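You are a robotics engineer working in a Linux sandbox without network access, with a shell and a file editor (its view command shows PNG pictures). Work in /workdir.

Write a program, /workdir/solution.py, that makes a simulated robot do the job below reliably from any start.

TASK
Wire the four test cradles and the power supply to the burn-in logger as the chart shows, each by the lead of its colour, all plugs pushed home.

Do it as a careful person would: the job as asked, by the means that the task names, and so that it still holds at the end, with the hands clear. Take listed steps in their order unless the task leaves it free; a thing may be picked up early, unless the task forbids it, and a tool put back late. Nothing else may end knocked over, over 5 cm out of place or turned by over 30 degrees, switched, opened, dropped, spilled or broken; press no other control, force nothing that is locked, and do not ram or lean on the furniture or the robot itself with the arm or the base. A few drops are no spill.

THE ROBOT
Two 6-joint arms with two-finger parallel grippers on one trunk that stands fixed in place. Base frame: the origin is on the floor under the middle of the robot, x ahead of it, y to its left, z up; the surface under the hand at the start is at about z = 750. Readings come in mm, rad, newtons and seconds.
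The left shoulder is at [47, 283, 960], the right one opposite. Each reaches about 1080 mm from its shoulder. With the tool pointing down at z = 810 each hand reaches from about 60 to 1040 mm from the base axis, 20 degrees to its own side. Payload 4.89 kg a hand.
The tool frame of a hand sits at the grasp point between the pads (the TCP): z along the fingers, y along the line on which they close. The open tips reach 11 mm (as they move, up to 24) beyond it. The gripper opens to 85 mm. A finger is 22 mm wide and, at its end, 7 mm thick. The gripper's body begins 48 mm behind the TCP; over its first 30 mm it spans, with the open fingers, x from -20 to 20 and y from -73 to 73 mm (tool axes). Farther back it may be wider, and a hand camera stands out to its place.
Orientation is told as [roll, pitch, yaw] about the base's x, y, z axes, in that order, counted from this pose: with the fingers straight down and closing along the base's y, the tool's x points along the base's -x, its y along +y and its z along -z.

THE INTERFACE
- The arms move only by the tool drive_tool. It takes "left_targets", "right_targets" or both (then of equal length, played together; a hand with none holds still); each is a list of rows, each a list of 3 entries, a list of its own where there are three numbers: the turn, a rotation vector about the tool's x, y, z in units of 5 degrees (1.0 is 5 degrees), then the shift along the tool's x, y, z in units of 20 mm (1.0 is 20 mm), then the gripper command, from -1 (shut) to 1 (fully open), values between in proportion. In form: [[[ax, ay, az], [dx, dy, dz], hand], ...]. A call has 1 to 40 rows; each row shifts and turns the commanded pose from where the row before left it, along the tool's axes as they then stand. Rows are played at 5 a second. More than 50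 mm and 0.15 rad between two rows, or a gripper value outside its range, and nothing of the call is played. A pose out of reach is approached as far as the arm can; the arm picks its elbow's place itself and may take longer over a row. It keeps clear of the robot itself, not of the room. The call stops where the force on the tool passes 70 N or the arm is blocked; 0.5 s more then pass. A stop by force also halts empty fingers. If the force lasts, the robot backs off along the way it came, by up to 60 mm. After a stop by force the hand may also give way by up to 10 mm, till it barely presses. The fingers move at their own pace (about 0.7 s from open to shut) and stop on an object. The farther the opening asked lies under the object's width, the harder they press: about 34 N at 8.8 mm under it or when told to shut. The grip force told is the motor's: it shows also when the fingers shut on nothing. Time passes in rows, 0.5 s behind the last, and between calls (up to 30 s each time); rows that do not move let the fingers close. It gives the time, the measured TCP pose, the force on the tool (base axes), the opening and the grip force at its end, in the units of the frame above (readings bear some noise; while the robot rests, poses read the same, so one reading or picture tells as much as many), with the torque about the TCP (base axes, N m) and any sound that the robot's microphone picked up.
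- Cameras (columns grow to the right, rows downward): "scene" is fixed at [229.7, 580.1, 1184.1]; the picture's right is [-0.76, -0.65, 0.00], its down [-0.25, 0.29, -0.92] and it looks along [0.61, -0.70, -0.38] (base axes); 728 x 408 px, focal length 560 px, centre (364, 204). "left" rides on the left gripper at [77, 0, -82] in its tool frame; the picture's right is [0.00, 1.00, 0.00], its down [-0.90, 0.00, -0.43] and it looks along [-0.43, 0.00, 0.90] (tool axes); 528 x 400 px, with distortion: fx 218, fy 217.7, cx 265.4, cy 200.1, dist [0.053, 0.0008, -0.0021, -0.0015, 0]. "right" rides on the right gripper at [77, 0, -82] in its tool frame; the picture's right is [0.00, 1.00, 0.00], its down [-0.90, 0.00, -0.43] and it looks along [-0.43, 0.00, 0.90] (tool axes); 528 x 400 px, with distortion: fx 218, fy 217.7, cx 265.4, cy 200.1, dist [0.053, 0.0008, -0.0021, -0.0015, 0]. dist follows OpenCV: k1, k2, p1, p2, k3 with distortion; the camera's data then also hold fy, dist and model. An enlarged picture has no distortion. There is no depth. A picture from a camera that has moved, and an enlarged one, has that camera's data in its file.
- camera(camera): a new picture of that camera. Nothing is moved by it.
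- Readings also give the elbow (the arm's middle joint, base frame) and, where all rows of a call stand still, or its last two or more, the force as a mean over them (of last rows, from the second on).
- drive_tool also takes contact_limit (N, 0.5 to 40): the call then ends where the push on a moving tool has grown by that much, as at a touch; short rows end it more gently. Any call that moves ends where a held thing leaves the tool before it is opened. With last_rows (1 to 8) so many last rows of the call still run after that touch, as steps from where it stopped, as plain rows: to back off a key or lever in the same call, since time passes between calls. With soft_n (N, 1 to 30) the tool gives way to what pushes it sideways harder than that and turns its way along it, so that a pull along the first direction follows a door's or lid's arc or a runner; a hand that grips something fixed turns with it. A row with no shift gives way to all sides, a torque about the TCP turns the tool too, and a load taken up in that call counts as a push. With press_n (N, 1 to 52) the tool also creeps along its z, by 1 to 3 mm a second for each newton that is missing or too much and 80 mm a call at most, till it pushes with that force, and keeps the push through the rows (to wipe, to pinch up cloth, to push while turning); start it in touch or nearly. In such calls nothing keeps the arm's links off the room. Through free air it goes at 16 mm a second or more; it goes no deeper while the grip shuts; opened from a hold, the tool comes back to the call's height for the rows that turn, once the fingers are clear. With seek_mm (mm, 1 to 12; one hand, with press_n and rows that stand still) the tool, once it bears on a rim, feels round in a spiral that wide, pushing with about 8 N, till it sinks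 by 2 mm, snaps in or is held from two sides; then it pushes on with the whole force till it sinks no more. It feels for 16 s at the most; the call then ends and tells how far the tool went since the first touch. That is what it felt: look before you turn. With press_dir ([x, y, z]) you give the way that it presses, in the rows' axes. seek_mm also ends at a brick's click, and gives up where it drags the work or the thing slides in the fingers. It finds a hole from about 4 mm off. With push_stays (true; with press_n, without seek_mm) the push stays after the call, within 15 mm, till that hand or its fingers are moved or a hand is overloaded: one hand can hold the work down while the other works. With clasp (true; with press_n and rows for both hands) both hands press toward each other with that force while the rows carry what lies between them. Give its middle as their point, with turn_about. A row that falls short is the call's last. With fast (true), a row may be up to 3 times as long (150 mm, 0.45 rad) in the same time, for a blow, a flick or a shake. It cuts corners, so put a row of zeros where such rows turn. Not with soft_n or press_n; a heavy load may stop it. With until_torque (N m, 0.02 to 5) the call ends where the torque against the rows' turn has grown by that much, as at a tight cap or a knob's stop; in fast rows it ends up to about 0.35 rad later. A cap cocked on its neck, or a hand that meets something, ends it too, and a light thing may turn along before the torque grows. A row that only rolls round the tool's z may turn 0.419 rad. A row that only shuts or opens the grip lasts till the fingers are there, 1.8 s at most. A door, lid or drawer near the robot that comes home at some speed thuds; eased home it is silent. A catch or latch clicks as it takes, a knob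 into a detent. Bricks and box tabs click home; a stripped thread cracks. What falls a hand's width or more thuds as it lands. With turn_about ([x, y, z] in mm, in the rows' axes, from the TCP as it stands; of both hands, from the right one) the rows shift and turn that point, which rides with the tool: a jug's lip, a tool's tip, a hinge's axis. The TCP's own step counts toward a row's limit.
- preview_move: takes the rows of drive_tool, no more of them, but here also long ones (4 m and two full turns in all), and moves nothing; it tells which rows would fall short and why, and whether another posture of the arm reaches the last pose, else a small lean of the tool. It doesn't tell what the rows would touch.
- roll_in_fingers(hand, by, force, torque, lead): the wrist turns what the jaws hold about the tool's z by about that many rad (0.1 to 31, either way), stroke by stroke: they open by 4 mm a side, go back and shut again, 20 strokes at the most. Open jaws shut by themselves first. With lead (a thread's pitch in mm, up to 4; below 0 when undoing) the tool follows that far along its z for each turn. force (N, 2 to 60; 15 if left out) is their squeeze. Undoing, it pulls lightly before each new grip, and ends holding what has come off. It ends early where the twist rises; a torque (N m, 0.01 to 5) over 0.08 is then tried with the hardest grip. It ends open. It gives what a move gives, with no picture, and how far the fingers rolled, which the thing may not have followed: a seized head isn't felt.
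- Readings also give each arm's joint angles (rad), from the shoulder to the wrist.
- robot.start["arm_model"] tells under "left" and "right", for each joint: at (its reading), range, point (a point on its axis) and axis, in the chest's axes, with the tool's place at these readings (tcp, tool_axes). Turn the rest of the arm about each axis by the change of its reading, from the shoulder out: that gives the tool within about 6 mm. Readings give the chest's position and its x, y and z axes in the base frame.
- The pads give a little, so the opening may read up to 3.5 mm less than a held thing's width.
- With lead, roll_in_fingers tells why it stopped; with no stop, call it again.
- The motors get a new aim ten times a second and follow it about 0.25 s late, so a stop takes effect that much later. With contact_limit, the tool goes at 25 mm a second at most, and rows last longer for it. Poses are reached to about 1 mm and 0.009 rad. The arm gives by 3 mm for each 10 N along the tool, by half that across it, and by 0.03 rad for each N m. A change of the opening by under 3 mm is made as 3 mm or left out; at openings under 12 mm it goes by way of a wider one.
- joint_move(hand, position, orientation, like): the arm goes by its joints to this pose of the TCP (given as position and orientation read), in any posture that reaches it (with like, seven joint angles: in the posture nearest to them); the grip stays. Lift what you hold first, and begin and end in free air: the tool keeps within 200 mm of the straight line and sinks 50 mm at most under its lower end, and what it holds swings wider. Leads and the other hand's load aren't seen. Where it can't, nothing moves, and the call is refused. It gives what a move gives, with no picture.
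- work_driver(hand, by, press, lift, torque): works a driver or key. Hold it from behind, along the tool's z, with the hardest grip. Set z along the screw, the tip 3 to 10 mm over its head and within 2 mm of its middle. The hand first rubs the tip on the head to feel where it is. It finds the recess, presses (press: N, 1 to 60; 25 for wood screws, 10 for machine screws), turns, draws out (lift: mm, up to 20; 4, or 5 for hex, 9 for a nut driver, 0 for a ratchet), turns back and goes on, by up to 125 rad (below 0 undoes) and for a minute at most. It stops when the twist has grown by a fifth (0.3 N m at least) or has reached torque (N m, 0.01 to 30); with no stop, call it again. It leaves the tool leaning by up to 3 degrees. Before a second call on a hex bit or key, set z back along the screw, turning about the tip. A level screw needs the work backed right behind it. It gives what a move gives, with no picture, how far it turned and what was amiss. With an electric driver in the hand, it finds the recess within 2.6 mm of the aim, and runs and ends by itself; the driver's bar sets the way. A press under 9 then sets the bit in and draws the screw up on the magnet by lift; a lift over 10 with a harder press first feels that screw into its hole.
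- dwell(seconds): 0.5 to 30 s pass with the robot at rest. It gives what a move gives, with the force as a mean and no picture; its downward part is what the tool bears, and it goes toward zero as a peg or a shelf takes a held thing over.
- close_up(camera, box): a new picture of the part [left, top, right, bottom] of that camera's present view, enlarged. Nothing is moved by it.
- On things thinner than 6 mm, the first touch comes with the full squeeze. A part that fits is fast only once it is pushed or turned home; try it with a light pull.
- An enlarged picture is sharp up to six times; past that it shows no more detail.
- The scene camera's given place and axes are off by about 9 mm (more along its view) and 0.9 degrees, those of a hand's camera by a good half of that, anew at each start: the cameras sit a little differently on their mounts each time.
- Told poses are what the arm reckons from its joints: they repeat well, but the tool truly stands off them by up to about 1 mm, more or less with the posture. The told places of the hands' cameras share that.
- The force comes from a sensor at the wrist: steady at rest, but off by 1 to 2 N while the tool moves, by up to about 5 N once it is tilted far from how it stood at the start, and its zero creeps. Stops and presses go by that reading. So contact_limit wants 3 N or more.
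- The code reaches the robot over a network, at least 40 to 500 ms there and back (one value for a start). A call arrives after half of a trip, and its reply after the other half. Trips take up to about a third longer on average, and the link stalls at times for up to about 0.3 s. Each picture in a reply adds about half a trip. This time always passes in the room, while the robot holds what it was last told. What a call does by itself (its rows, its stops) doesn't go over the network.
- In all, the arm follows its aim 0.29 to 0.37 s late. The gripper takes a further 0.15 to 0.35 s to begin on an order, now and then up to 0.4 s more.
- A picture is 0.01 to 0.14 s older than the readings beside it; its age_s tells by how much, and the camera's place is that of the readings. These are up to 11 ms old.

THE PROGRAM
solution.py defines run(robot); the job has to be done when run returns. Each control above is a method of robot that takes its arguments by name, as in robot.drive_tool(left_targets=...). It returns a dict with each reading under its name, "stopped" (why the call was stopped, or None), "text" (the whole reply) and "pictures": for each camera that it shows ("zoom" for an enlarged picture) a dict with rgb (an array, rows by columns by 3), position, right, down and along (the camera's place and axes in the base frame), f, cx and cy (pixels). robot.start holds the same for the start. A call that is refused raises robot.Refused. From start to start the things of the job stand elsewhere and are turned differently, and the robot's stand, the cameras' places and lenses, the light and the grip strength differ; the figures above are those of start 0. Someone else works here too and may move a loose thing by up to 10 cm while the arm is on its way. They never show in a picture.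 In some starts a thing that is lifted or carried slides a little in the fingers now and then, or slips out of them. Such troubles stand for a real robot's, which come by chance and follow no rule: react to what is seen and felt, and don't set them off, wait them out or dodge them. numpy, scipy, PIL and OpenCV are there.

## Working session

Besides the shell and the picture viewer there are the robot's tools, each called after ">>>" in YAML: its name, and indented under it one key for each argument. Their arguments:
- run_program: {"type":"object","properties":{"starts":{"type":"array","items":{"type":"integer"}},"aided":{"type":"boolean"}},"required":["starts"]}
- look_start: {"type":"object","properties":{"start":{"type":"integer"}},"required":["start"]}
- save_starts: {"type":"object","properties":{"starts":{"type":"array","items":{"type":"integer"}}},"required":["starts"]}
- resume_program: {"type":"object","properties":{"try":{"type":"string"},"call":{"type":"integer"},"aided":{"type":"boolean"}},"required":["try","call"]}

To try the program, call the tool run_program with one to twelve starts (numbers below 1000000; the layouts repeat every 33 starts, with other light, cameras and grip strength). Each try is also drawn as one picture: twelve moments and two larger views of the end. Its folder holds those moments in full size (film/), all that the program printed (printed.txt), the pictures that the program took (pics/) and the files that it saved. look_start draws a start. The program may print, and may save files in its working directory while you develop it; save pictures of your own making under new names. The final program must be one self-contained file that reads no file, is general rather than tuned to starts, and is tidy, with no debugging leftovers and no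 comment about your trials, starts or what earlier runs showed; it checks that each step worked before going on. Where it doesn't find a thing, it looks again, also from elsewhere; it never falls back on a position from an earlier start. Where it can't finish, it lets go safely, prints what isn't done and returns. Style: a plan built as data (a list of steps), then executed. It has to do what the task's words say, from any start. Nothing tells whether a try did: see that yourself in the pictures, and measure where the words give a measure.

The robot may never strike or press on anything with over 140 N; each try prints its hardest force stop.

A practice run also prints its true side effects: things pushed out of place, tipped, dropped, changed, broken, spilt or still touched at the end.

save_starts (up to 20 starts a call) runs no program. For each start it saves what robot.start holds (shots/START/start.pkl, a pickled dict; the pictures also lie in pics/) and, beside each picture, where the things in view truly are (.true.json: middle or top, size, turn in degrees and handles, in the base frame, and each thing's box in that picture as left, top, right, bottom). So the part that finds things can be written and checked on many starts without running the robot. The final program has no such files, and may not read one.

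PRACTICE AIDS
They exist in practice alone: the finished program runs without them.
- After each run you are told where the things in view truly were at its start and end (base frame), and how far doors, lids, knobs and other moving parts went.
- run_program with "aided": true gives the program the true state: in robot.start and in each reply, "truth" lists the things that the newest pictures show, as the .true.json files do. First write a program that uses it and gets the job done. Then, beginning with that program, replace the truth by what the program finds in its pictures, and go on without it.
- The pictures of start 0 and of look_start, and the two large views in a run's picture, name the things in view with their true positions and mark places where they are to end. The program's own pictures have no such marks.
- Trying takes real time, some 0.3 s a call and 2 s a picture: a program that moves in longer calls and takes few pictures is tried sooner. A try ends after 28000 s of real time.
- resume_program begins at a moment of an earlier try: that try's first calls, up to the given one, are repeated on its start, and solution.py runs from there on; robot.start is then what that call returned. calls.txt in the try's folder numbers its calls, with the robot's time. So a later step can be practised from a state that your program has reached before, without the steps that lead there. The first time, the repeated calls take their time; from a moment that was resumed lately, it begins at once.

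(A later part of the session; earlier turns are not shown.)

```bash
cd /workdir; cat src/10_core.py; cat dev/hooks.py dev/edge.py dev/drop.py; cat mk.sh
```

```text
"""Wire the four test cradles and the power supply to the burn-in logger.

The hand cameras are first calibrated against the fingers they ride with. They then find the
sockets, read the chart and map the leads, and from that a list of steps is built. The first steps
lift the loose leads off one another and lay each out straight in a lane of its own; the others each
take one plug and push it into its socket until it snaps home. The bench is looked over after every
step, and if the step did not come off, the list is built anew from what is then seen.

Lengths are in mm and angles in degrees; places are in the base frame unless a name says otherwise.
"""
import functools
import itertools
import math
from collections import Counter, defaultdict, namedtuple

import cv2
import numpy as np
from scipy.ndimage import distance_transform_edt, gaussian_filter, map_coordinates, maximum_filter
from scipy.optimize import least_squares, linear_sum_assignment
from scipy.spatial.transform import Rotation
from scipy.stats import theilslopes

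BENCH_Z = 750.0
SIDES = {"left": 1, "right": -1}


class Trouble(Exception):
    """A step that did not work out."""


# ---------------------------------------------------------------------------------------- geometry

TOOL_DOWN = np.diag([-1.0, 1.0, -1.0])
UP = np.array([0.0, 0.0, 1.0])


def turn(roll=0.0, pitch=0.0, yaw=0.0):
    return Rotation.from_euler("xyz", [roll, pitch, yaw], degrees=True).as_matrix()


def heading(yaw):
    return np.array([math.cos(math.radians(yaw)), math.sin(math.radians(yaw))])


def bearing(vector):
    return math.degrees(math.atan2(vector[1], vector[0]))


def wrap(angle):
    return (angle + 180.0) % 360.0 - 180.0


def grid(xs, ys):
    """All pairs of xs and ys, as rows."""
    return np.stack(np.meshgrid(xs, ys, indexing="ij"), -1).reshape(-1, 2)


class Pose:
    """A place of the tool, with its roll, pitch and yaw counted from fingers straight down."""

    def __init__(self, at, roll=0.0, pitch=0.0, yaw=0.0):
        self.at = np.array(at, float)
        self.angles = np.array([roll, pitch, yaw], float)
        self.axes = turn(roll, pitch, yaw) @ TOOL_DOWN

    @classmethod
    def putting(cls, tool_point, at, roll=0.0, pitch=0.0, yaw=0.0):
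        """The pose that brings a point of the tool frame to a place."""
        return cls(at - turn(roll, pitch, yaw) @ TOOL_DOWN @ tool_point, roll, pitch, yaw)

    def shifted(self, by):
        return Pose(self.at + by, *self.angles)

    def world(self, tool_points):
        return self.at + np.asarray(tool_points) @ self.axes.T


class Shot:
    """An undistorted picture with the place and axes (right, down, along) of its camera."""

    def __init__(self, picture, eye, axes):
        self.rgb = np.asarray(picture["rgb"], np.float32)
        self.f = picture["f"]
        self.centre = np.array([picture["cx"], picture["cy"]])
        self.eye, self.axes = eye, axes

    def project(self, points):
        seen = (points - self.eye) @ self.axes
        return self.f * seen[..., :2] / np.maximum(seen[..., 2:], 1.0) + self.centre

    def ray(self, pixel):
        return self.axes @ np.append((pixel - self.centre) / self.f, 1.0)

    def shows(self, pixels):
        return ((pixels >= 1) & (pixels <= np.array(self.rgb.shape[1::-1]) - 2)).all(-1)

    def clear_of_fingers(self, points):
        seen = (points - self.eye) @ self.axes
        return seen[..., 1] < 0.13 * seen[..., 2]

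    def rectified(self, points, smooth=False):
        """The colours at a 2-D array of points, and which of them lie in the picture."""
        pixels = self.project(points).astype(np.float32)
        rgb = self.rgb
        if smooth:
            rgb = cv2.GaussianBlur(rgb, (0, 0), 0.3 * self.f / (self.eye[2] - BENCH_Z))
        return cv2.remap(rgb, pixels, None, cv2.INTER_LINEAR, borderMode=cv2.BORDER_REPLICATE), self.shows(pixels)


# ------------------------------------------------------------------------------------------- robot

CAMERA_EYE = np.array([77.0, 0.0, -82.3])
CAMERA_AXES = np.array([[0.0, 1.0, 0.0], [-0.90283, 0.0, -0.43], [-0.43, 0.0, 0.90283]]).T
FULL_GAP = 85.0


def finger_length(gap):
    """How far the finger tips stand beyond the TCP."""
    return math.sqrt(56.9 ** 2 - (gap / 2 - 5.87) ** 2) - 32.6


class Hand:
    """One arm with its gripper and camera."""

    def __init__(self, rig, name):
        self.rig, self.name, self.side = rig, name, SIDES[name]
        self.aim = self.pose
        self.asked_gap = FULL_GAP
        self.idle_force = self.force
        self.eye, self.eye_axes = CAMERA_EYE, CAMERA_AXES
        self.lens = rig.robot.start["pictures"][name]
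        model = rig.robot.start["arm_model"][name]
        joints = np.array(model["point"]) + rig.reading["chest position"]
        hinge = np.array(model["axis"][1])
        tool = np.array(model["tcp"]) + rig.reading["chest position"]
        self.shoulder = joints[0]
        self.sideways = hinge @ (tool - joints[0])
        self.length = sum(np.linalg.norm(np.cross(joints[k] - joints[j], hinge))
                          for j, k in ((1, 3), (3, 4)))
        self.wrist_link = abs((joints[6] - joints[5]) @ model["axis"][5])
        self.wrist_back = abs((tool - joints[5]) @ model["axis"][6])

    @property
    def pose(self):
        reading = self.rig.reading
        return Pose(reading[self.name + "_position"], *np.degrees(reading[self.name + "_orientation"]))

    @property
    def gap(self):
        return self.rig.reading[self.name + "_finger_gap"]

    @property
    def force(self):
        return np.array(self.rig.reading[self.name + "_wrist_force"])

    def spare_reach(self, pose):
        """By how much the arm could stretch beyond this pose; negative if it cannot take it."""
        wrist = pose.at - self.wrist_back * pose.axes[:, 2] - self.shoulder
        swing = bearing(wrist) - math.degrees(math.asin(self.sideways / math.hypot(*wrist[:2])))
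        if abs(pose.angles[2] - swing) > 165:
            return -100.0
        hinge = np.append(heading(swing + 90), 0.0)
        link = np.cross(pose.axes[:, 2], hinge)
        forearm_end = wrist - self.sideways * hinge - self.wrist_link * link / np.linalg.norm(link)
        return self.length - np.linalg.norm(forearm_end)

    def wrist_yaw(self, at, yaw):
        """That turn of a heading which lies within the wrist's range at this place."""
        swing = bearing(at[:2] - self.shoulder[:2]) + self.side * 9
        return swing + wrap(yaw - swing)

    def rows(self, start, goal, count):
        """So many rows that lead straight from one pose to another."""
        poses = [Pose(start.at + share * (goal.at - start.at), *(start.angles + share * (goal.angles - start.angles)))
                 for share in np.linspace(0, 1, count + 1)]
        return [[(Rotation.from_matrix(at.axes.T @ then.axes).as_rotvec(degrees=True) / 5).tolist(),
                 (at.axes.T @ (then.at - at.at) / 20).tolist(), self.grip_command()]
                for at, then in zip(poses, poses[1:])]

    def grip_command(self):
        return float(2 * self.asked_gap / FULL_GAP - 1)

    def still(self, count):
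        return [[[0.0] * 3, [0.0] * 3, self.grip_command()] for _ in range(count)]

    def move(self, *way, step=45.0, **options):
        """Go through the poses; tells whether the move ran to its end."""
        return self.rig.move(*({self: pose} for pose in way), step=step, **options)

    def grip(self, gap):
        self.asked_gap = gap
        self.rig.drive({self: self.still(2)})

    def picture(self, box):
        """An enlarged picture of a box of the camera's view."""
        height, width = self.lens["rgb"].shape[:2]
        box = np.clip(np.round(box), 0, [width, height, width, height]).astype(int)
        if min(box[2:] - box[:2]) < 20:
            raise Trouble("the place is out of the camera's view")
        return self.rig.call("close_up", camera=self.name, box=box.tolist())["pictures"]["zoom"]

    def shot(self, box):
        picture, pose = self.picture(box), self.pose
        return Shot(picture, pose.world(self.eye), pose.axes @ self.eye_axes)

    def look(self, points):
        """A shot that frames these points."""
        pose = self.pose
        seen = (np.asarray(points) - pose.world(self.eye)) @ pose.axes @ self.eye_axes
        seen = seen[:, :2] / seen[:, 2:]
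        seen *= 1 + self.lens["dist"][0] * (seen ** 2).sum(1, keepdims=True)
        pixels = self.lens["f"] * seen + [self.lens["cx"], self.lens["cy"]]
        return self.shot(np.concatenate([pixels.min(0), pixels.max(0)]))


class Rig:
    """The robot, its newest readings and the sounds that it has heard."""

    def __init__(self, robot):
        self.robot = robot
        self.reading = dict(robot.start)
        self.sounds = []
        self.hands = [Hand(self, name) for name in SIDES]

    def other(self, hand):
        return self.hands[hand is self.hands[0]]

    def call(self, control, **arguments):
        reply = getattr(self.robot, control)(**arguments)
        self.reading.update(reply)
        self.sounds += [line for line in reply["text"].splitlines() if line.startswith("heard")]
        return reply

    def drive(self, rows, **options):
        """Play rows for one hand or both; tells whether all of them were played."""
        for first in range(0, max(map(len, rows.values())), 40):
            part = {hand.name + "_targets": own[first:first + 40] for hand, own in rows.items()}
            if self.call("drive_tool", **part, **options)["stopped"]:
                for hand in rows:
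                    hand.aim = hand.pose
                return False
        return True

    def move(self, *stages, step=45.0, **options):
        """Lead one hand or both in step through stages, each of which gives their poses.

        Tells whether they arrived. Their aims are kept close to what the arms read.
        """
        rows, starts = defaultdict(list), {hand: hand.aim for hand in stages[0]}
        for goals in stages:
            count = max(max(np.linalg.norm(goal.at - starts[hand].at) / step,
                            np.linalg.norm(goal.angles - starts[hand].angles) / 7.5, 1) for hand, goal in goals.items())
            for hand, goal in goals.items():
                rows[hand] += hand.rows(starts[hand], goal, math.ceil(count))
            starts = goals
        if not self.drive(rows, **options):
            return False
        arrived = True
        for hand, goal in stages[-1].items():
            pose = hand.pose
            if np.linalg.norm(pose.at - goal.at) > 4:
                hand.aim, arrived = pose, False
            else:
                hand.aim = Pose(goal.at + 0.4 * (pose.at - goal.at),
                                *(goal.angles + 0.4 * wrap(pose.angles - goal.angles)))
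        return arrived



# ===== development hooks =====
import pickle, time, sys, traceback
np.set_printoptions(precision=2, suppress=True, linewidth=170)
T0 = time.time(); CALLS = [0]; TAG = ['']; EXTRA = {}
def log(*a):
    with open('log.txt', 'a') as f: print(*a, file=f)
_call = Rig.call
def call(self, control, **k):
    r = _call(self, control, **k); CALLS[0] += 1
    if control == 'drive_tool':
        for h in SIDES:
            if h + '_targets' in k:
                log('  #%d %.1f' % (CALLS[0], r['clock']), h[0], len(k[h + '_targets']), r[h + '_position'], np.degrees(r[h + '_orientation']).round(1), 'F', r[h + '_wrist_force'], 'gap', r[h + '_finger_gap'], r[h + '_grasp_force'], {a: b for a, b in k.items() if 'targets' not in a and a != 'press_dir'} or '', (r['stopped'] or '')[:75], [l[:150] for l in r['text'].split('\n') if not l.startswith(('left_', 'right_', 'chest', 'clock', 'stopped', 'left joints', 'right joints'))] or '')
    elif 'heard' in r['text']: log('  #%d' % CALLS[0], control, [l for l in r['text'].split('\n') if 'heard' in l])
    return r
Rig.call = call
_picture = Hand.picture
def picture(self, box):
    p = _picture(self, box); f = sys._getframe(1)
    while f.f_code.co_name in ('look', 'shot', 'picture', '<listcomp>', 'look_down', 'g'): f = f.f_back
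    name = 'p%03d_%s_%s' % (CALLS[0], TAG[0] or f.f_code.co_name, self.name[0])
    pose = self.pose
    d = dict(f=p['f'], cx=p['cx'], cy=p['cy'], png=cv2.imencode('.png', p['rgb'])[1], eye=self.eye, eye_axes=self.eye_axes, at=pose.at, angles=pose.angles, gap=self.gap, hand=self.name, truth=self.rig.reading.get('truth'), **EXTRA)
    pickle.dump(d, open(name + '.pk', 'wb')); log('  pic', name)
    return p
Hand.picture = picture
def traced(name, show=lambda r: r):
    f = globals()[name]
    def g(*a, **k):
        t = time.process_time(); r = f(*a, **k); log('>', name, show(r), '(%.1fs)' % (time.process_time() - t)); return r
    globals()[name] = g
traced('fit_mount')

def ptxt(p): return '%s-%s(%.0f,%.0f,%.0f|%.2f%s)' % (p.kind.name[0], p.colour, *p.at, p.yaw, p.fit, ' EDGE' * (p.width != p.kind.width))
def gtxt(g): return g and '%s %s w%.0f open%.1f %s %s h%.0f cost %.1f' % (g.hand.name, 'FIRM' if g.firm else 'shift', g.width, g.opening, g.pose.at.round(1), g.pose.angles.round(0), g.height, g.cost)
def wrapm(name, before=None, after=None):
    f = getattr(Job, name); top = name in ('lay_out', 'plug_in')
    def g(self, *a, **k):
        if before: before(self, *a, **k)
        t = time.process_time()
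        try: r = f(self, *a, **k)
        except Trouble as e:
            if top or name in ('find_sockets', 'read_wiring'): log('!!! %s: %s' % ('do' if top else name, e))
            raise
        except Exception as e:
            if not top: raise
            log('BUG', traceback.format_exc()); log('!!! do: BUG %s' % type(e).__name__); raise Trouble('bug')
        if after: after(self, r, time.process_time() - t, *a, **k)
        return r
    setattr(Job, name, g)
SHOW = {'red': (0, 0, 255), 'yellow': (0, 255, 255), 'blue': (255, 80, 0), 'white': (255, 255, 255), 'black': (0, 200, 0), 'blend': (160, 0, 160)}
def savemap(job, name, plugs, grips=()):
    b = job.bench; im = np.clip(sum(b.likeness[c][..., None] * SHOW[c] for c in SHOW) + b.top[..., None] * 35., 0, 255).astype('u1')
    for p in plugs:
        k = p.kind; P = placed([[0, k.width / 2], [-k.length, k.width / 2], [-k.length, -k.width / 2], [0, -k.width / 2], [k.shell + 4, 0]], p.at, p.yaw) - b.corner
        cv2.polylines(im, [np.round(P[:, ::-1] * 16).astype('i4')], True, (255, 0, 255), 1, cv2.LINE_AA, 4)
    for grip in grips:
        for s in (1, -1):
            P = grip.pose.world([[x, s * (grip.opening / 2 + y), finger_length(grip.width)] for x, y in ((-11, 0), (11, 0), (11, 7), (-11, 7))])[:, :2] - b.corner
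            cv2.polylines(im, [np.round(P[:, ::-1] * 16).astype('i4')], True, (255, 255, 0), 1, cv2.LINE_AA, 4)
    cv2.imwrite('m%03d_%s.png' % (CALLS[0], name), im[::-1, ::-1])
def _sv(j, r, t, *a, **k):
    log('> survey (%.1fs)' % t, ' '.join(ptxt(p) for p in j.plugs.values()), 'seated', len(j.seated), ' '.join(SEEN)); SEEN.clear(); savemap(j, 'survey', j.plugs.values())
wrapm('survey', after=_sv)
SEEN = []
_sc = seated_contrast
def seated_contrast(shot, colour, socket):
    r = _sc(shot, colour, socket); SEEN.append('%s%s%.2f' % (colour[:3], socket.kind.name[0], r))
    if r <= 0.2: log('> UNSEEN', SEEN[-1])
    return r
def _do(j, step):
    head = '=== #%d t=%.0f real=%.0f step %s ' % (CALLS[0], j.rig.reading['clock'], time.time() - T0, step.colour)
    if isinstance(step, LayOut): log(head + 'lay y=%.0f depth %.0f' % (step.lane.centre[1], step.lane.depth))
    else: log(head + '%s y=%.0f' % (step.socket.kind.name, step.socket.at[1])); EXTRA.update(colour=step.colour, kind=step.socket.kind.name, socket=step.socket.at, face=j.face)
wrapm('plug_in', before=_do, after=lambda j, r, t, end: log('> do', end in j.seated))
wrapm('lay_out', before=_do)
for n in ('topple', 'put_down'): wrapm(n, after=lambda j, r, t, *a, n=n: log('> ' + n, r, [h.gap for h in j.rig.hands]))
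wrapm('search', before=lambda j, *ends: all(e in j.plugs for e in ends) or log('> search'))
def _take(j, grips):
    for end, g in grips.items(): log('> grip', gtxt(g))
    savemap(j, 'grip', [j.plugs[e] for e in grips], list(grips.values()))
wrapm('take', before=_take)
wrapm('close_on', after=lambda j, r, t, g, p: log('> took %.1f' % g.hand.gap, r.front.round(1)))
wrapm('look_closely', after=lambda j, r, t, ends: [log('> close', ptxt(j.plugs[e])) for e in ends.values()])
wrapm('best_grip', after=lambda j, r, t, *a: log('> best (%.1fs)' % t, gtxt(r)))
wrapm('free_spot', after=lambda j, r, t, g, e, a, pull, *sh: log('> spot (%.1fs)' % t, e.colour, 'cost %.0f' % r[0], r[1].at.round(0), r[1].angles.round(0), 'anchor', a.round(0), 'span %.0f' % pull))
wrapm('uncross', after=lambda j, r, t, a: log('> uncross', r))
wrapm('draw_aside', before=lambda j, *a: log('> draw_aside'))
wrapm('pull_into_view', before=lambda j, *a: log('> pull_into_view'))
wrapm('draw_out', after=lambda j, r, t, g, e, far: log('> draw_out', tail_of(far).round(0), r.round(0)))
wrapm('find_sockets', after=lambda j, r, t: log('> sockets', ' '.join(s.kind.name[0] + ''.join('%s%s' % (h.name[0], p.round(1)) for h, p in s.places.items()) for s in j.sockets)))
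wrapm('read_wiring', after=lambda j, r, t: log('> wiring', {c: [j.sockets.index(s) for s in e] for c, e in j.wiring.items()}))
wrapm('push_home', before=lambda j, h, p, hold, s: log('> push', hold.front.round(2), round(hold.pitch, 1)), after=lambda j, r, t, h, p, hold, s: log('> pushed', r, 'front at', (h.pose.world(hold.front) - s.place(h)).round(1)))
_plan = make_plan
def make_plan(j):
    plan = _plan(j); L = j.lines(); C = {(a, b): j.bench.covered(L[b], L[a]).sum() for a, b in itertools.permutations(L, 2)}
    log('> make_plan', ' '.join('%s>%s%.0f' % (s.colour, 'RL'[s.lane.side > 0], s.lane.depth) for s in plan if isinstance(s, LayOut)), '|', ' '.join('%s/%s %.1f' % (*k, v) for k, v in C.items() if v > 0.25))
    return plan
_measure = seen_hold
def seen_hold(hand, plug, hold):
    EXTRA.update(hold=(hold.front, hold.pitch)); TAG[0] = 'measure_hold'; r = _measure(hand, plug, hold); TAG[0] = ''
    log('> hold', hold.front.round(1), round(hold.pitch, 1), '->', r.front.round(1), round(r.pitch, 1)); return r
_run = run
def run(robot):
    try: _run(robot)
    except Exception:
        log(traceback.format_exc()); print(traceback.format_exc()[-300:])
    log('END t=? real=%.0f' % (time.time() - T0))

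# ===== development only: begin with one plug hanging over the front edge =====
_plan2 = make_plan
DONE = []
def make_plan(j):
    if not DONE:
        DONE.append(1)
        end = min(j.plugs, key=lambda e: j.plugs[e].at[0]); hand = j.rig.hands[int(j.left_to_right(end.colour)[0] != end)]
        try:
            g = j.pick_up(hand, end); p = j.plugs[end]
            pose = raised(moved(g.pose, p, np.array([j.face - 400, p.at[1] - hand.side * 70]), p.yaw + hand.side * 60), CARRY_Z)
            _carry(j, *j.lifted([hand]), {hand: pose}); j.release([hand])
        except Trouble as e:
            log('> prelude', e); j.let_go()
        j.survey()
    return _plan2(j)

# ===== development only: let go of the plug on purpose now and then, to exercise the recovery =====
import random
_carry = Job.carry
RNG = []
def carry(self, *stages):
    if not RNG: RNG.append(random.Random(int(abs(self.rig.robot.start['pictures']['scene']['rgb'].astype(int).sum()))))
    rng = RNG[0]
    if len(stages) < 2 or rng.random() > 0.22: return _carry(self, *stages)
    k = rng.randrange(min(len(stages), 4)); k = min(k, len(stages) - 1 - (len(stages) > 3))
    _carry(self, *stages[:k])if k else None
    share = rng.uniform(0.5, 1.0)
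    _carry(self, {h: Pose(h.aim.at + share * (p.at - h.aim.at), *(h.aim.angles + share * (p.angles - h.aim.angles))) for h, p in stages[k].items()})
    hand = rng.choice(sorted(stages[0], key=lambda h: h.name))
    log('> INJECT drop', hand.name, 'stage', k, 'of', len(stages), hand.aim.at.round(0))
    hand.grip(hand.gap + 14); hand.grip(0.0)
    if hand.gap > 3: return _carry(self, *stages[k:])
    raise Trouble("the plug slipped out")
Job.carry = carry
#!/bin/sh
cd /workdir && cat src/*.py dev/hooks.py "$@" > solution.py && python -c "import ast;ast.parse(open('solution.py').read())"
```

```bash
cd /workdir; sed -n 195,380p src/70_job.py
```

```text
        loose = np.maximum(loose, thick * PLUG_HEIGHT)
        for other in self.plugs.values():
            if other.colour != plug.colour:
                loose = np.maximum(loose, bench.footprint(other, 0) * PLUG_HEIGHT)
        heights = np.pad(loose * ~own, ((0, 220), (0, 0))).astype(np.float32)
        beyond = bench.corner[0] + np.arange(len(heights))[:, None] - self.face
        sides = bench.cells[0, :, 1]
        heights[(beyond >= 0) & (sides < self.sockets[0].at[1] + 45) & (sides > self.sockets[-1].at[1] - 55)] = BOX_HEIGHT
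        for socket in self.sockets:
            aside = abs(sides - socket.at[1])
            if socket.kind is NARROW:
                heights[(beyond > 8) & (aside < 50)] = 105
            if any(end.socket is socket for end in self.seated):
                heights[(beyond > -40) & (beyond < 0) & (aside < socket.kind.width / 2 + 3)] = socket.at[2] - BENCH_Z + 8
        heights[beyond.ravel() > 80] = 300
        return heights, cv2.dilate(heights, disc(5))

    def reaches(self, hand, hold, socket):
        return hand.spare_reach(hold.pose(socket.place(hand) + [8, 0, 0])) > 12

    def best_grip(self, end, hands, to_plug_in):
        """The best way to take a plug. If it is to be plugged in, a grip that can push it home is
        preferred, and as a last resort one on its cord will do to move it."""
        plug, socket = self.plugs[end], end.socket

        def style(grip):
            return grip.firm, grip.width, grip.height, *np.round(grip.pose.angles[:2])

        def rated(grip):
            far = grip.hand.side * (socket.at[1] if grip.firm else plug.at[1]) < 0
            return grip._replace(cost=grip.cost + 0.7 * far + 8 * (not grip.firm) + 3 * used[style(grip)])

        def best_of(grips, heights, extra):
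            best = None
            for grip in sorted(map(rated, grips), key=lambda grip: grip.cost):
                if best and best.cost <= grip.cost + extra:
                    break
                spare = min(grip.hand.spare_reach(grip.pose.shifted(UP * up)) for up in (0, 70))
                if spare < 10 or (grip.firm and not self.reaches(grip.hand, expected_hold(grip.pose, plug), socket)):
                    continue
                exact, wide = room_for(grip, self.bench, heights)
                cost = grip.cost + extra + 2 * (wide < -0.1) + 1.5 * (spare < 35)
                if exact >= -0.1 and (best is None or cost < best.cost):
                    best = grip._replace(cost=cost)
            return best

        used = Counter(map(style, self.tried[end]))
        body = [grip for hand in hands for grip in body_grips(hand, plug)]
        body = [grip._replace(firm=False) for grip in body] + [grip for grip in body if grip.firm and to_plug_in]
        choice = [best_of(body, self.heights(plug), 0)]
        if choice[0] is None or choice[0].cost > 15:
            choice.append(best_of(body, self.heights(plug, cords=False), CRAMPED))
            if to_plug_in:
                trail = self.bench.cord_of(plug, 200)
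                cord = [grip for hand in hands for grip in cord_grips(hand, trail)]
                choice.append(best_of(cord, self.heights(plug, trail), 6))
        return min(filter(None, choice), key=lambda grip: grip.cost, default=None)

    def crowding(self, places, plug, moving):
        """How badly each place would do for a plug, of whose cord some length moves with it."""
        bench = self.bench
        own = (bench.likeness[plug.colour] > 0.2) & bench.near(plug.at, moving)
        blocked = (self.heights(plug)[0][:len(own)] > 0) & ~own | ~bench.top
        room = cv2.distanceTransform((~blocked).astype(np.uint8), cv2.DIST_L2, 5)
        return 6 * np.maximum(30 - bench.sample(room, places), 0) + 2 * np.maximum(places[:, 0] - self.face + 80, 0)

    def free_spot(self, grip, end, anchor, span, shift=0.0):
        """A cost and the pose that lays a plug down where it can be taken by an arm that reaches its socket.

        A cord that is pushed buckles and twists its plug over, so the spot keeps a span from an anchor.
        Other things being equal, it lies at the given shift from where the plug is.
        """
        plug, socket = self.plugs[end], end.socket
        places = self.bench.cells[65:245:6, 90:-90:6].reshape(-1, 2)
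        distance, miss, taut = (np.linalg.norm(places - point, axis=1)
                                for point in (middle_of(plug), middle_of(plug) + shift, anchor))
        cost = self.crowding(places, plug, 90) + miss / 4 + 100 * (distance < 20)
        cost += np.linalg.norm(places - socket.at[:2], axis=1) / 10 + np.maximum(0.8 * (span - taut), 0.3 * (taut - span))
        cost += sum(35 * fouling(anchor, places, line) for colour, line in self.lines().items() if colour != plug.colour)
        for other in self.seated:
            span = np.linalg.norm(places - other.socket.at[:2], axis=1)
            cost += 2 * np.maximum(100 - span, 0) + (other.colour == plug.colour) * 5 * np.maximum(span - 380, 0)
        for k in np.argsort(cost)[:2000]:
            along = plug.yaw + np.clip(wrap(bearing(places[k] - anchor) - plug.yaw), -60, 60)
            for yaw in along - np.sign(along) * np.array([0, 40, 80]):
                laid = plug._replace(at=places[k] + heading(yaw) * plug.kind.length / 2, yaw=yaw)
                pose = moved(grip.pose, plug, laid.at, yaw)
                retakes = (next(body_grips(hand, laid)) for hand in self.rig.hands)
                if (grip.hand.spare_reach(pose.shifted(UP * 60)) > 15 and any(
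                        again.hand.spare_reach(again.pose.shifted(UP * 70)) > 20
                        and self.reaches(again.hand, expected_hold(again.pose, laid), socket) for again in retakes)):
                    return cost[k], pose
        raise Trouble("there is no free spot for the plug")

    # ----- handling

    def take(self, grips):
        """Take the plug of each end with its grip; gives how each one then sits in the fingers."""
        high, low = {}, {}
        for end, grip in grips.items():
            self.tried[end].append(grip)
            hand, pose = grip.hand, grip.pose
            hand.asked_gap = grip.opening
            above = [pose.shifted([min(self.face - 60 - pose.at[0], 0), 0, up]) for up in (110, 90, 70)]
            high[hand] = next((pose for pose in above if hand.spare_reach(pose) > 15), above[-1])
            low[hand] = pose.shifted(UP * (55 if pose.at[0] > self.face - 70 else 20))
        self.go(high, low)
        return {end: self.close_on(grip, self.plugs[end]) for end, grip in grips.items()}

    def close_on(self, grip, plug):
        """Feel down to the bench and close the fingers; gives how the plug then sits in them."""
        hand, roll = grip.hand, grip.pose.angles[0]
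        hand.idle_force = hand.force
        for up, step in ((6, 45), (0 if grip.height else -0.8 - abs(roll) / 15, 2)):
            self.feel({hand: grip.pose.shifted(UP * up)}, step, 2.0)
        short = hand.pose.at[2] - grip.pose.at[2]
        if short + grip.height > (1.5 if grip.width == CORD else 5.8):
            raise Trouble("the fingers met something on their way down")
        ground = short if short < 2 and not grip.height and (hand.force - hand.idle_force)[2] > 1.5 else 0.0
        if abs(roll) > 11:
            # Fingers that lean this far would pop the plug out: draw it aside and straighten up first.
            opening, side = grip.width + 2, -np.sign(roll)
            hand.grip(opening)
            way = [regripped(grip, opening, lean, short, side * aside) for lean, aside in ((roll, 0), (roll / 2, 17))]
            hand.move(*way, step=3, contact_limit=15)
        before = hand.force
        hand.grip(0.0)
        if short + grip.height > 2 and (hand.force - before)[2] > 2.5:
            raise Trouble("a finger has wedged a cord")
        if hand.gap < (1.5 if grip.width == CORD else PLUG_HEIGHT - 1.5):
            raise Trouble("the fingers missed the plug")
        if hand.gap > math.hypot(plug.kind.width, PLUG_HEIGHT) + 0.4:
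            raise Trouble("the fingers caught more than the plug")
        return expected_hold(hand.pose, plug._replace(width=held_width(hand, plug)), BENCH_Z + ground)

    def feel(self, goals, step, steady):
        """Move one hand or both until a lasting force is felt; tells whether they reached their poses."""
        for _ in range(4):
            gaps = {hand: hand.gap for hand in goals}
            if self.rig.move(goals, step=step, contact_limit=TUG):
                return True
            if any(hand.gap < gap - 1.5 or np.linalg.norm(hand.force - hand.idle_force) > steady
                   for hand, gap in gaps.items()):
                break
        return False

    def carry(self, *stages):
        widths = {hand: min(hand.gap, PLUG_HEIGHT) for hand in stages[0]}
        for goals in stages:
            arrived = self.feel(goals, 45, TUG - 1.5)
            if any(hand.gap < width - 1.5 for hand, width in widths.items()):
                raise Trouble("the plug slipped out")
            if not arrived:
                raise Trouble("the plug was held back")

    def lifted(self, hands, height=CARRY_Z):
        """The stages that lead up to carrying height and clear of the boxes."""
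        up = {hand: max(raised(hand.aim, height), hand.aim, key=lambda pose: pose.at[2]) for hand in hands}
        back = {hand: pose.shifted([min(self.face - 70 - pose.at[0], 0), 0, 0]) for hand, pose in up.items()}
        return [up, back] if any(pose.at[0] > self.face - 70 for pose in up.values()) else [up]

    def lower(self, goals):
        """Bring what the hands hold down onto the bench and let go of it."""
        for up, step in ((10, 45), (0.7, 2.5)):
            self.feel({hand: pose.shifted(UP * up) for hand, pose in goals.items()}, step, 2.0)
        self.release(list(goals))

    def release(self, hands):
        for hand in hands:
            hand.asked_gap = min(hand.gap + 6, FULL_GAP)
        self.rig.drive({hand: hand.still(2) for hand in hands})
        self.rig.move({hand: hand.aim.shifted(UP * 25) for hand in hands}, contact_limit=8)
        self.rig.move({hand: hand.aim.shifted([min(self.face - 60 - hand.aim.at[0], 0), 0, 70]) for hand in hands})

    def let_go(self):
        """Lay down what the hands hold and lift them clear."""
        for hand in self.rig.hands:
            hand.aim = hand.pose
        holding = [hand for hand in self.rig.hands if hand.asked_gap == 0 and hand.gap > 1.5 and hand.aim.at[2] > BENCH_Z + 40]
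        if holding:
            self.feel({hand: hand.aim.shifted([min(self.face - 100 - hand.aim.at[0], 0), 0, 0]) for hand in holding}, 45, TUG)
            self.feel({hand: raised(hand.aim, BENCH_Z + 4) for hand in holding}, 4, TUG)
        low = [hand for hand in self.rig.hands if hand.aim.at[2] < BENCH_Z + 120]
        if low:
            self.release(low)
```

```bash
cd /workdir; cat src/30_bench.py; cat src/50_grips.py
```

```text
# ------------------------------------------------------------------------------ plugs and the bench

# Width and length of a plug's body, then length, width and height of its shell.
Kind = namedtuple("Kind", "name width length shell shell_width shell_height")
WIDE = Kind("wide", 17.0, 26.0, 9.0, 12.0, 4.5)
NARROW = Kind("narrow", 13.0, 25.0, 7.0, 8.3, 2.5)
ROUND = Kind("round", 11.0, 26.0, 10.0, 5.5, 5.5)
KINDS = (WIDE, NARROW, ROUND)
PLUG_HEIGHT = 9.0
RELIEF = 10.0
CORD = 4.0
CORD_LENGTH = 400.0

# A loose plug: at is the middle of its body's front face, yaw the way that its shell points, and
# width its breadth as it lies, which is less than its kind's if it stands on its edge.
Plug = namedtuple("Plug", "colour kind at yaw width fit")

# Logarithms of the ratios of red, green and blue between a coloured lead and the bench.
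TINTS = {"red": (0.75, -0.31, -0.43), "yellow": (0.56, 0.31, -0.88), "blue": (-0.46, -0.02, 0.48)}
COLOURS = (*TINTS, "white", "black")


def ramp(value, low, high):
    return np.clip((value - low) / (high - low), 0.0, 1.0)


def placed(points, at, yaw):
    """Points given as (ahead, to the left) of a place and heading, in the base frame."""
    return np.asarray(at)[..., :2] + np.asarray(points) @ np.array([heading(yaw), heading(yaw + 90)])


def middle_of(plug):
    return placed([-plug.kind.length / 2, 0], plug.at, plug.yaw)


def tail_of(plug):
    return placed([-plug.kind.length - RELIEF, 0], plug.at, plug.yaw)


def distances(points, line):
    """How far each of the points is from the nearest point of a line."""
    return np.linalg.norm(np.asarray(points)[:, None] - line, axis=2).min(1)


def length_of(line):
    return np.linalg.norm(np.diff(line, axis=0), axis=1).sum()


def fouling(anchor, places, line):
    """How badly a cord that runs straight from an anchor to each of the places would cross or graze a line."""
    ways, points = places - anchor, line - anchor
    lengths = np.linalg.norm(ways, axis=1, keepdims=True) + 1
    share, aside = ways @ points.T / lengths ** 2, ways[:, ::-1] * [-1, 1] @ points.T / lengths
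    beside = abs(share - 0.5) < 0.5
    crossings = ((aside[:, 1:] * aside[:, :-1] < 0) & beside[:, 1:]).sum(1)
    return crossings + (ramp(55 * share - abs(aside), 0, 55 * abs(share) + 1) * beside).max(1)


def disc(diameter):
    return cv2.getStructuringElement(cv2.MORPH_ELLIPSE, (diameter, diameter))


def bluishness(rgb):
    return np.log((rgb[..., 2] + 1) / (rgb[..., 0] + 1))


def bare_bench(rgb, seen):
    """The picture as it would look without the leads."""
    cast = bluishness(rgb)
    coloured = (abs(cast - np.median(cast[seen])) > 0.5).astype(np.uint8)
    plain = seen & (cv2.dilate(coloured, disc(5)) == 0)
    nearest = distance_transform_edt(~plain, return_distances=False, return_indices=True)
    mirrored = np.clip(2 * nearest - np.indices(seen.shape), 0, np.reshape(seen.shape, (2, 1, 1)) - 1)
    source = np.where(plain[tuple(mirrored)], mirrored, nearest)
    return cv2.medianBlur(rgb[tuple(source)].astype(np.uint8), 51).astype(np.float32)


def colour_likeness(rgb, background, close):
    """How much each pixel looks like the lead of each colour, from 0 to 1."""
    ratio = np.log(rgb + 8) - np.log(background + 8)
    light = ratio.mean(2)
    tint = ratio - light[..., None]
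    strength = np.linalg.norm(tint, axis=2) + 1e-6
    likeness = {}
    for colour, wanted in TINTS.items():
        size = np.linalg.norm(wanted)
        share = tint @ wanted / size
        likeness[colour] = ramp(share / size, 0.15, 0.8) * ramp(share / strength, 0.8, 0.9)
    plain = 1 - cv2.dilate(ramp(strength, 0.2, 0.35), disc(3))
    # Shadows keep the bench's bluish cast, which black and white plastic do not have.
    neutral = gaussian_filter((bluishness(background) - bluishness(rgb)) * (plain > 0.8), 0.6)
    likeness["white"] = plain * ramp(light, 0.1, 0.36) * np.maximum(ramp(neutral, -0.02, 0.06), ramp(rgb.min(2), 215, 240))
    black = ramp(neutral + 0.1 * ramp(-light, 0.55, 1.0), 0.025, 0.08)
    if not close:
        taken = cv2.dilate(((plain < 0.5) | (likeness["white"] > 0.5)).astype(np.uint8), disc(3))
        streak = cv2.morphologyEx(np.where(taken, -1.0, light), cv2.MORPH_BLACKHAT, disc(11))
        black = np.maximum.reduce([black, ramp(neutral - 0.08 * light, 0.02, 0.08), ramp(streak, 0.2, 0.35)])
    likeness["black"] = plain * ramp(-light, 0.08, 0.36) * black
    likeness["blend"] = ramp(strength, 0.2, 0.45) * (1 - np.maximum.reduce(list(likeness.values())))
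    return likeness


class Bench:
    """A map of the bench in front of the boxes, seen from above, with cells of one millimetre."""

    def __init__(self, face, middle):
        self.face = face
        self.corner = np.round([face - 300, middle - 600])
        self.cells = self.corner + np.indices((299, 1200)).transpose(1, 2, 0)
        shape = self.cells.shape[:2]
        self.shade = np.zeros((*shape, 3), np.float32)
        self.likeness = {colour: np.zeros(shape, np.float32) for colour in (*COLOURS, "blend")}
        self.slant = np.full((*shape, 2), np.inf)
        self.top = np.zeros(shape, bool)

    def sample(self, layer, points):
        index = np.asarray(points - self.corner, np.float32)
        rows = index.reshape(-1, index.shape[-2], 2)[..., ::-1]
        values = cv2.remap(np.asarray(layer, np.float32), np.ascontiguousarray(rows), None, cv2.INTER_LINEAR)
        return values.reshape(index.shape[:-1] + layer.shape[2:])

    def add(self, shot, close=False):
        """Enter a shot where it looks down more steeply than the earlier ones, or everywhere."""
        points = np.dstack([self.cells, np.full(self.top.shape, BENCH_Z + PLUG_HEIGHT / 2)])
        rgb, seen = shot.rectified(points, smooth=True)
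        seen &= shot.clear_of_fingers(points)
        if not seen.any():
            return
        part = tuple(slice(index.min(), index.max() + 1) for index in np.nonzero(seen))
        rgb, seen = rgb[part], seen[part]
        background = bare_bench(rgb, seen)
        slant = (self.cells[part] - shot.eye[:2]) / (shot.eye[2] - BENCH_Z)
        use = seen & (close | (np.linalg.norm(slant, axis=2) < np.linalg.norm(self.slant[part], axis=2)))
        cast = bluishness(background)
        top = cast > np.percentile(cast[seen], 70) - 0.2
        self.slant[part][use], self.top[part][use] = slant[use], top[use]
        self.shade[part][use] = ((rgb + 8) / (background + 8))[use]
        for colour, likeness in colour_likeness(rgb, background, close).items():
            self.likeness[colour][part][use] = likeness[use]

    def others(self, colour):
        return np.maximum.reduce([layer for name, layer in self.likeness.items() if name != colour])

    def fit_plug(self, colour, kind, middle, width):
        """The plug of this kind that best explains the map round a place."""
        own, others = self.likeness[colour], self.others(colour)
        slant = self.slant[tuple(np.round(middle - self.corner).astype(int))]
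        best = (-np.inf, middle, 0.0)
        for shifts, turns in ((np.arange(-8, 8.1, 2), np.arange(0, 360, 10)),
                              (np.arange(-2, 2.1, 0.5), np.arange(-8, 8.1, 2)),
                              (np.arange(-0.6, 0.7, 0.2), np.arange(-2, 2.1, 0.5))):
            places = best[1] + grid(shifts, shifts)
            for yaw in best[2] + turns:
                half_length = kind.length / 2 + 3 * abs(slant @ heading(yaw))
                half_width = width / 2 + 3 * abs(slant @ heading(yaw + 90))
                inside, outside, tail = (placed(points, places[:, None], yaw)
                                         for points in plug_template(half_length, half_width, colour != "white"))
                fit = ((self.sample(own, inside) + 0.4 * self.sample(others, inside)).mean(1) * 0.8
                       + (self.sample(own, tail) + 0.3 * self.sample(others, tail)).mean(1) * 0.2
                       - self.sample(own, outside).mean(1) * 0.8)
                best = max(best, (fit.max(), places[fit.argmax()], yaw), key=lambda entry: entry[0])
        fit, middle, yaw = best
        return Plug(colour, kind, middle + heading(yaw) * kind.length / 2, wrap(yaw), width, fit)

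    def plug_at(self, colour, kind, middle):
        """The plug round a place, lying flat or, if that fits clearly worse, standing on its edge."""
        flat = self.fit_plug(colour, kind, middle, kind.width)
        if flat.fit > 0.75:
            return flat
        standing = self.fit_plug(colour, kind, middle, PLUG_HEIGHT)
        return max(flat, standing._replace(fit=standing.fit - 0.1), key=lambda plug: plug.fit)

    def blobs(self, colour):
        """The places where a lead's colour is too thick for a cord, the thickest first."""
        inner = cv2.erode(self.top.astype(np.uint8), np.ones((1, 41)))
        thick = gaussian_filter(self.likeness[colour], 4.5) * inner
        peaks = np.argwhere((thick == cv2.dilate(thick, np.ones((25, 25)))) & (thick > 0.42))
        return [self.corner + peak for peak in sorted(peaks, key=lambda peak: -thick[tuple(peak)])[:6]]

    def find_plugs(self, colour, kinds):
        """The loose plugs of a lead, one for each of these kinds as far as they can be seen."""
        fits = [[self.plug_at(colour, kind, middle) for kind in kinds] for middle in self.blobs(colour)]
        if not fits:
            return []
        rows, columns = linear_sum_assignment([[-plug.fit for plug in row] for row in fits])
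        return [fits[row][column] for row, column in zip(rows, columns) if fits[row][column].fit > 0.45]

    def cord_of(self, plug, length):
        """Places and headings along the cord behind a plug, as far as it can be followed."""
        own = gaussian_filter(self.likeness[plug.colour], 1.2) + 0.4 * self.others(plug.colour)
        at, yaw, trail = tail_of(plug), plug.yaw, []
        bends = np.arange(-24, 25, 4)
        for _ in range(int(length / 5)):
            ahead = np.array([at - np.outer(np.arange(2, 13, 2), heading(yaw + bend)) for bend in bends])
            support = self.sample(own, ahead).mean(1) - 0.002 * abs(bends)
            if support.max() < 0.3:
                break
            yaw += bends[support.argmax()]
            at = at - 5 * heading(yaw)
            trail.append((at, yaw))
        return trail

    def trace(self, first, last):
        """Points along a loose lead, from one of its plugs to the other."""
        start, end = tail_of(first), tail_of(last)
        offsets = np.arange(-110.0, 110.1)
        stations = np.linspace(start, end, 134)[:, None] + np.outer(offsets, heading(bearing(end - start) + 90))
        own = gaussian_filter(self.likeness[first.colour] + 0.35 * self.others(first.colour), 1.5)
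        bend = 0.03 * (offsets[:, None] - offsets) ** 2
        total, sources = -abs(offsets), []
        for gain in self.sample(own, stations):
            sources.append((total - bend).argmax(1))
            total = (total - bend).max(1) + gain
        k, cord = (total - abs(offsets)).argmax(), []
        for points, source in zip(stations[::-1], sources[::-1]):
            cord.insert(0, points[k])
            k = source[k]
        return np.vstack([np.linspace(first.at, start, 12)[1:-1], gaussian_filter(cord, (2.5, 0), mode="nearest"),
                          np.linspace(end, last.at, 12)[1:-1]])

    def covered(self, line, other):
        """For each point of a traced lead, how surely another one lies over it there."""
        shades = self.sample(self.shade, line)
        own = np.median(shades, 0)
        towards = np.median(self.sample(self.shade, other), 0) - own
        return ramp((shades - own) @ towards / (towards @ towards), 0.3, 0.9) * (distances(line, other) < 5)

    def overlying(self, line, others):
        """The start of a traced lead as far as it can be lifted off others that it lies over, if any."""
        under = sum(self.covered(line, other) for other in others) > 0.3
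        free = line[:np.argmax(np.append(under[:-11], True))]
        hidden = np.vstack([other[self.covered(other, line) > 0.3] for other in others])
        over = np.flatnonzero(distances(free, hidden) < 4) if len(hidden) else []
        return free[:over[-1] + 1 + distances(free[over[-1]:], np.vstack(others)).argmax()] if len(over) else None

    def near(self, points, distance):
        """The cells that lie within a distance of a line through points."""
        mask = np.ones(self.top.shape, np.uint8)
        line = np.round((np.reshape(points, (-1, 2)) - self.corner)[:, ::-1]).astype(np.int32)
        cv2.polylines(mask, [np.vstack([line[:1], line])], False, 0)
        return cv2.distanceTransform(mask, cv2.DIST_L2, 5) <= distance

    def footprint(self, plug, margin):
        """The cells that a plug covers."""
        ahead, aside = np.moveaxis(placed(self.cells - plug.at, [0, 0], -plug.yaw), -1, 0)
        kind = plug.kind
        body = (ahead < margin) & (ahead > -kind.length - margin) & (abs(aside) < plug.width / 2 + margin)
        return body | ((ahead < kind.shell + margin) & (ahead > -kind.length - RELIEF)
                       & (abs(aside) < np.where(ahead > 0, kind.shell_width / 2, 3.5) + margin))


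def plug_template(half_length, half_width, shell_differs):
    """Points just inside a plug's body, just outside it and along its tail, from the body's middle."""
    def rim(margin):
        along, across = half_length + margin, half_width + margin
        shoulder = np.linspace(4.4, max(half_width - 1.5, 4.4), 3)
        parts = [grid(np.linspace(-1, 1, 9) * (half_length - 2.5), [-across, across]),
                 grid([-along], np.append(shoulder, -shoulder))]
        if margin < 0 or shell_differs:
            parts.append(grid([along], np.linspace(-1, 1, 5) * (half_width - 2)))
        return np.vstack(parts)
    return (np.vstack([rim(-0.8), rim(-2.5)]), np.vstack([rim(0.8), rim(2.5)]),
            grid(-half_length - np.arange(2, 18, 3), [-0.8, 0.8]))


# ------------------------------------------------------------------------------------------- grips

# The outer outline of a finger: how far it stands beyond the pad's face, how far above the tip.
FINGER_OUTLINE = [(0, 0), (2.3, 0), (4.7, 0), (7, 0), (7, 5), (10.5, 6.5), (14.5, 8), (15, 14), (15, 20), (15, 27),
                  (15, 33), (19, 37), (23, 40), (27, 43), (32, 44), (37, 51), (41, 60), (46, 73), (52, 85)]
BEST_PITCH = -15.0
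CARRY_Z = BENCH_Z + 58.0

# A way to take a lead, with the finger tips at a height over the bench. A firm grip can push the plug home.
Grip = namedtuple("Grip", "hand pose opening width height firm cost")


@functools.lru_cache(maxsize=None)
def gripper_points(opening, width):
    """Points on the gripper, and on the way of its closing fingers, in the tool frame."""
    tip = finger_length(width)
    outline = [(opening / 2 + out, up) for out, up in FINGER_OUTLINE]
    outline += [(half, 0) for half in np.arange(width / 2 + 2.5, opening / 2, 1.5)]
    points = [(x, side * half, tip - up) for half, up in outline for side in (1, -1) for x in np.linspace(-11, 11, 7)]
    points += [(x, y, tip - up) for up, half_x, half_y in ((45, 19.5, 20), (70, 21, 40), (100, 37.5, 40))
               for x, y in grid([-half_x, half_x], [-half_y, 0, half_y])]
    points += [CAMERA_EYE + (x, y, 25) for x, y in grid([-25, 0, 25], [-25, 0, 25])]
    return np.array(points)


def gripping_pose(hand, at, yaw, opening, width, roll, pitch, height):
    """The pose with the finger tips astride a place and their lowest corner at a height over the bench."""
    tips = np.array([0, 0, finger_length(width)])
    sunk = (opening / 2 + 7) * abs(math.sin(math.radians(roll))) + 11 * abs(math.sin(math.radians(pitch)))
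    return Pose.putting(tips, np.append(at, BENCH_Z + height + sunk), roll, pitch, hand.wrist_yaw(at, yaw))


def regripped(grip, opening, roll, height, aside=0.0):
    """The pose of a grip with another opening, lean and height, moved sideways to the left."""
    _, pitch, yaw = grip.pose.angles
    at = placed([0, aside], grip.pose.world([0, 0, finger_length(grip.width)]), yaw)
    return gripping_pose(grip.hand, at, yaw, opening, grip.width, roll, pitch, height)


def body_grips(hand, plug):
    """Grips on the plug's body: square ones, then raised, leaning and reversed ones."""
    width = plug.width
    styles = [(0, pitch, 0, abs(pitch - BEST_PITCH) / 8) for pitch in (BEST_PITCH, -22, -8, 0)]
    styles += [(0, pitch, CORD + 0.6, 10.5 - pitch / 8) for pitch in (0, -6)]
    styles += [(side * roll, 0, 0, cost) for side in (1, -1)
               for roll, cost in ((6, 4.2), (10, 5), (13, 5.6), (15, 6), (17, 8), (19, 11))]
    for (roll, pitch, height, cost), play, back, aside, flip in itertools.product(
            styles, (9, 6.5, 4.5), (14.5, 17, 9, 22, 3), (0, 1.5, -1.5), (0, 180)):
        upper_tip = (width + play + 7) * abs(math.sin(math.radians(roll)))
        if upper_tip > 7.5 or abs(aside) > play / 2 - 1.7 or (flip and pitch not in (0, BEST_PITCH)):
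            continue
        pose = gripping_pose(hand, placed([-back, aside], plug.at, plug.yaw), plug.yaw + flip,
                             width + play, width, roll, pitch, height)
        yield Grip(hand, pose, width + play, width, height, not flip and 14 < back < 20,
                   cost + 3 * max(upper_tip - 5.8, 0) + (9 - play) / 2.5 + abs(back - 14.5) / 4 + abs(aside) / 3 + flip / 360)


def cord_grips(hand, trail):
    """Grips on the cord, the nearer to the plug the better."""
    for (k, (at, yaw)), roll, play, flip in itertools.product(enumerate(trail[:-2]), (0, 7, -7), (10, 7), (0, 180)):
        pose = gripping_pose(hand, at, yaw + flip, CORD + play, CORD, roll, 0, 0)
        yield Grip(hand, pose, CORD + play, CORD, 0, False, 7 + k / 3 + abs(roll) / 4 + (10 - play) / 3 + flip / 360)


def room_for(grip, bench, heights):
    """How far the gripper stays above all that is in its way, at the grip and a little beside it."""
    points = grip.pose.world(gripper_points(grip.opening, grip.width))
    return [(points[:, 2] - BENCH_Z - bench.sample(layer, points[:, :2])).min() for layer in heights]


def raised(pose, height):
    """The pose with its finger tips at another height."""
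    return Pose([*pose.at[:2], height + finger_length(PLUG_HEIGHT)], *pose.angles)


def moved(pose, plug, at, yaw):
    """The pose that brings a plug, held at that pose, to another place and heading."""
    change = yaw - plug.yaw
    place = placed(pose.at[:2] - plug.at, at, change)
    return Pose(np.append(place, pose.at[2]), *(pose.angles + [0, 0, change]))
```

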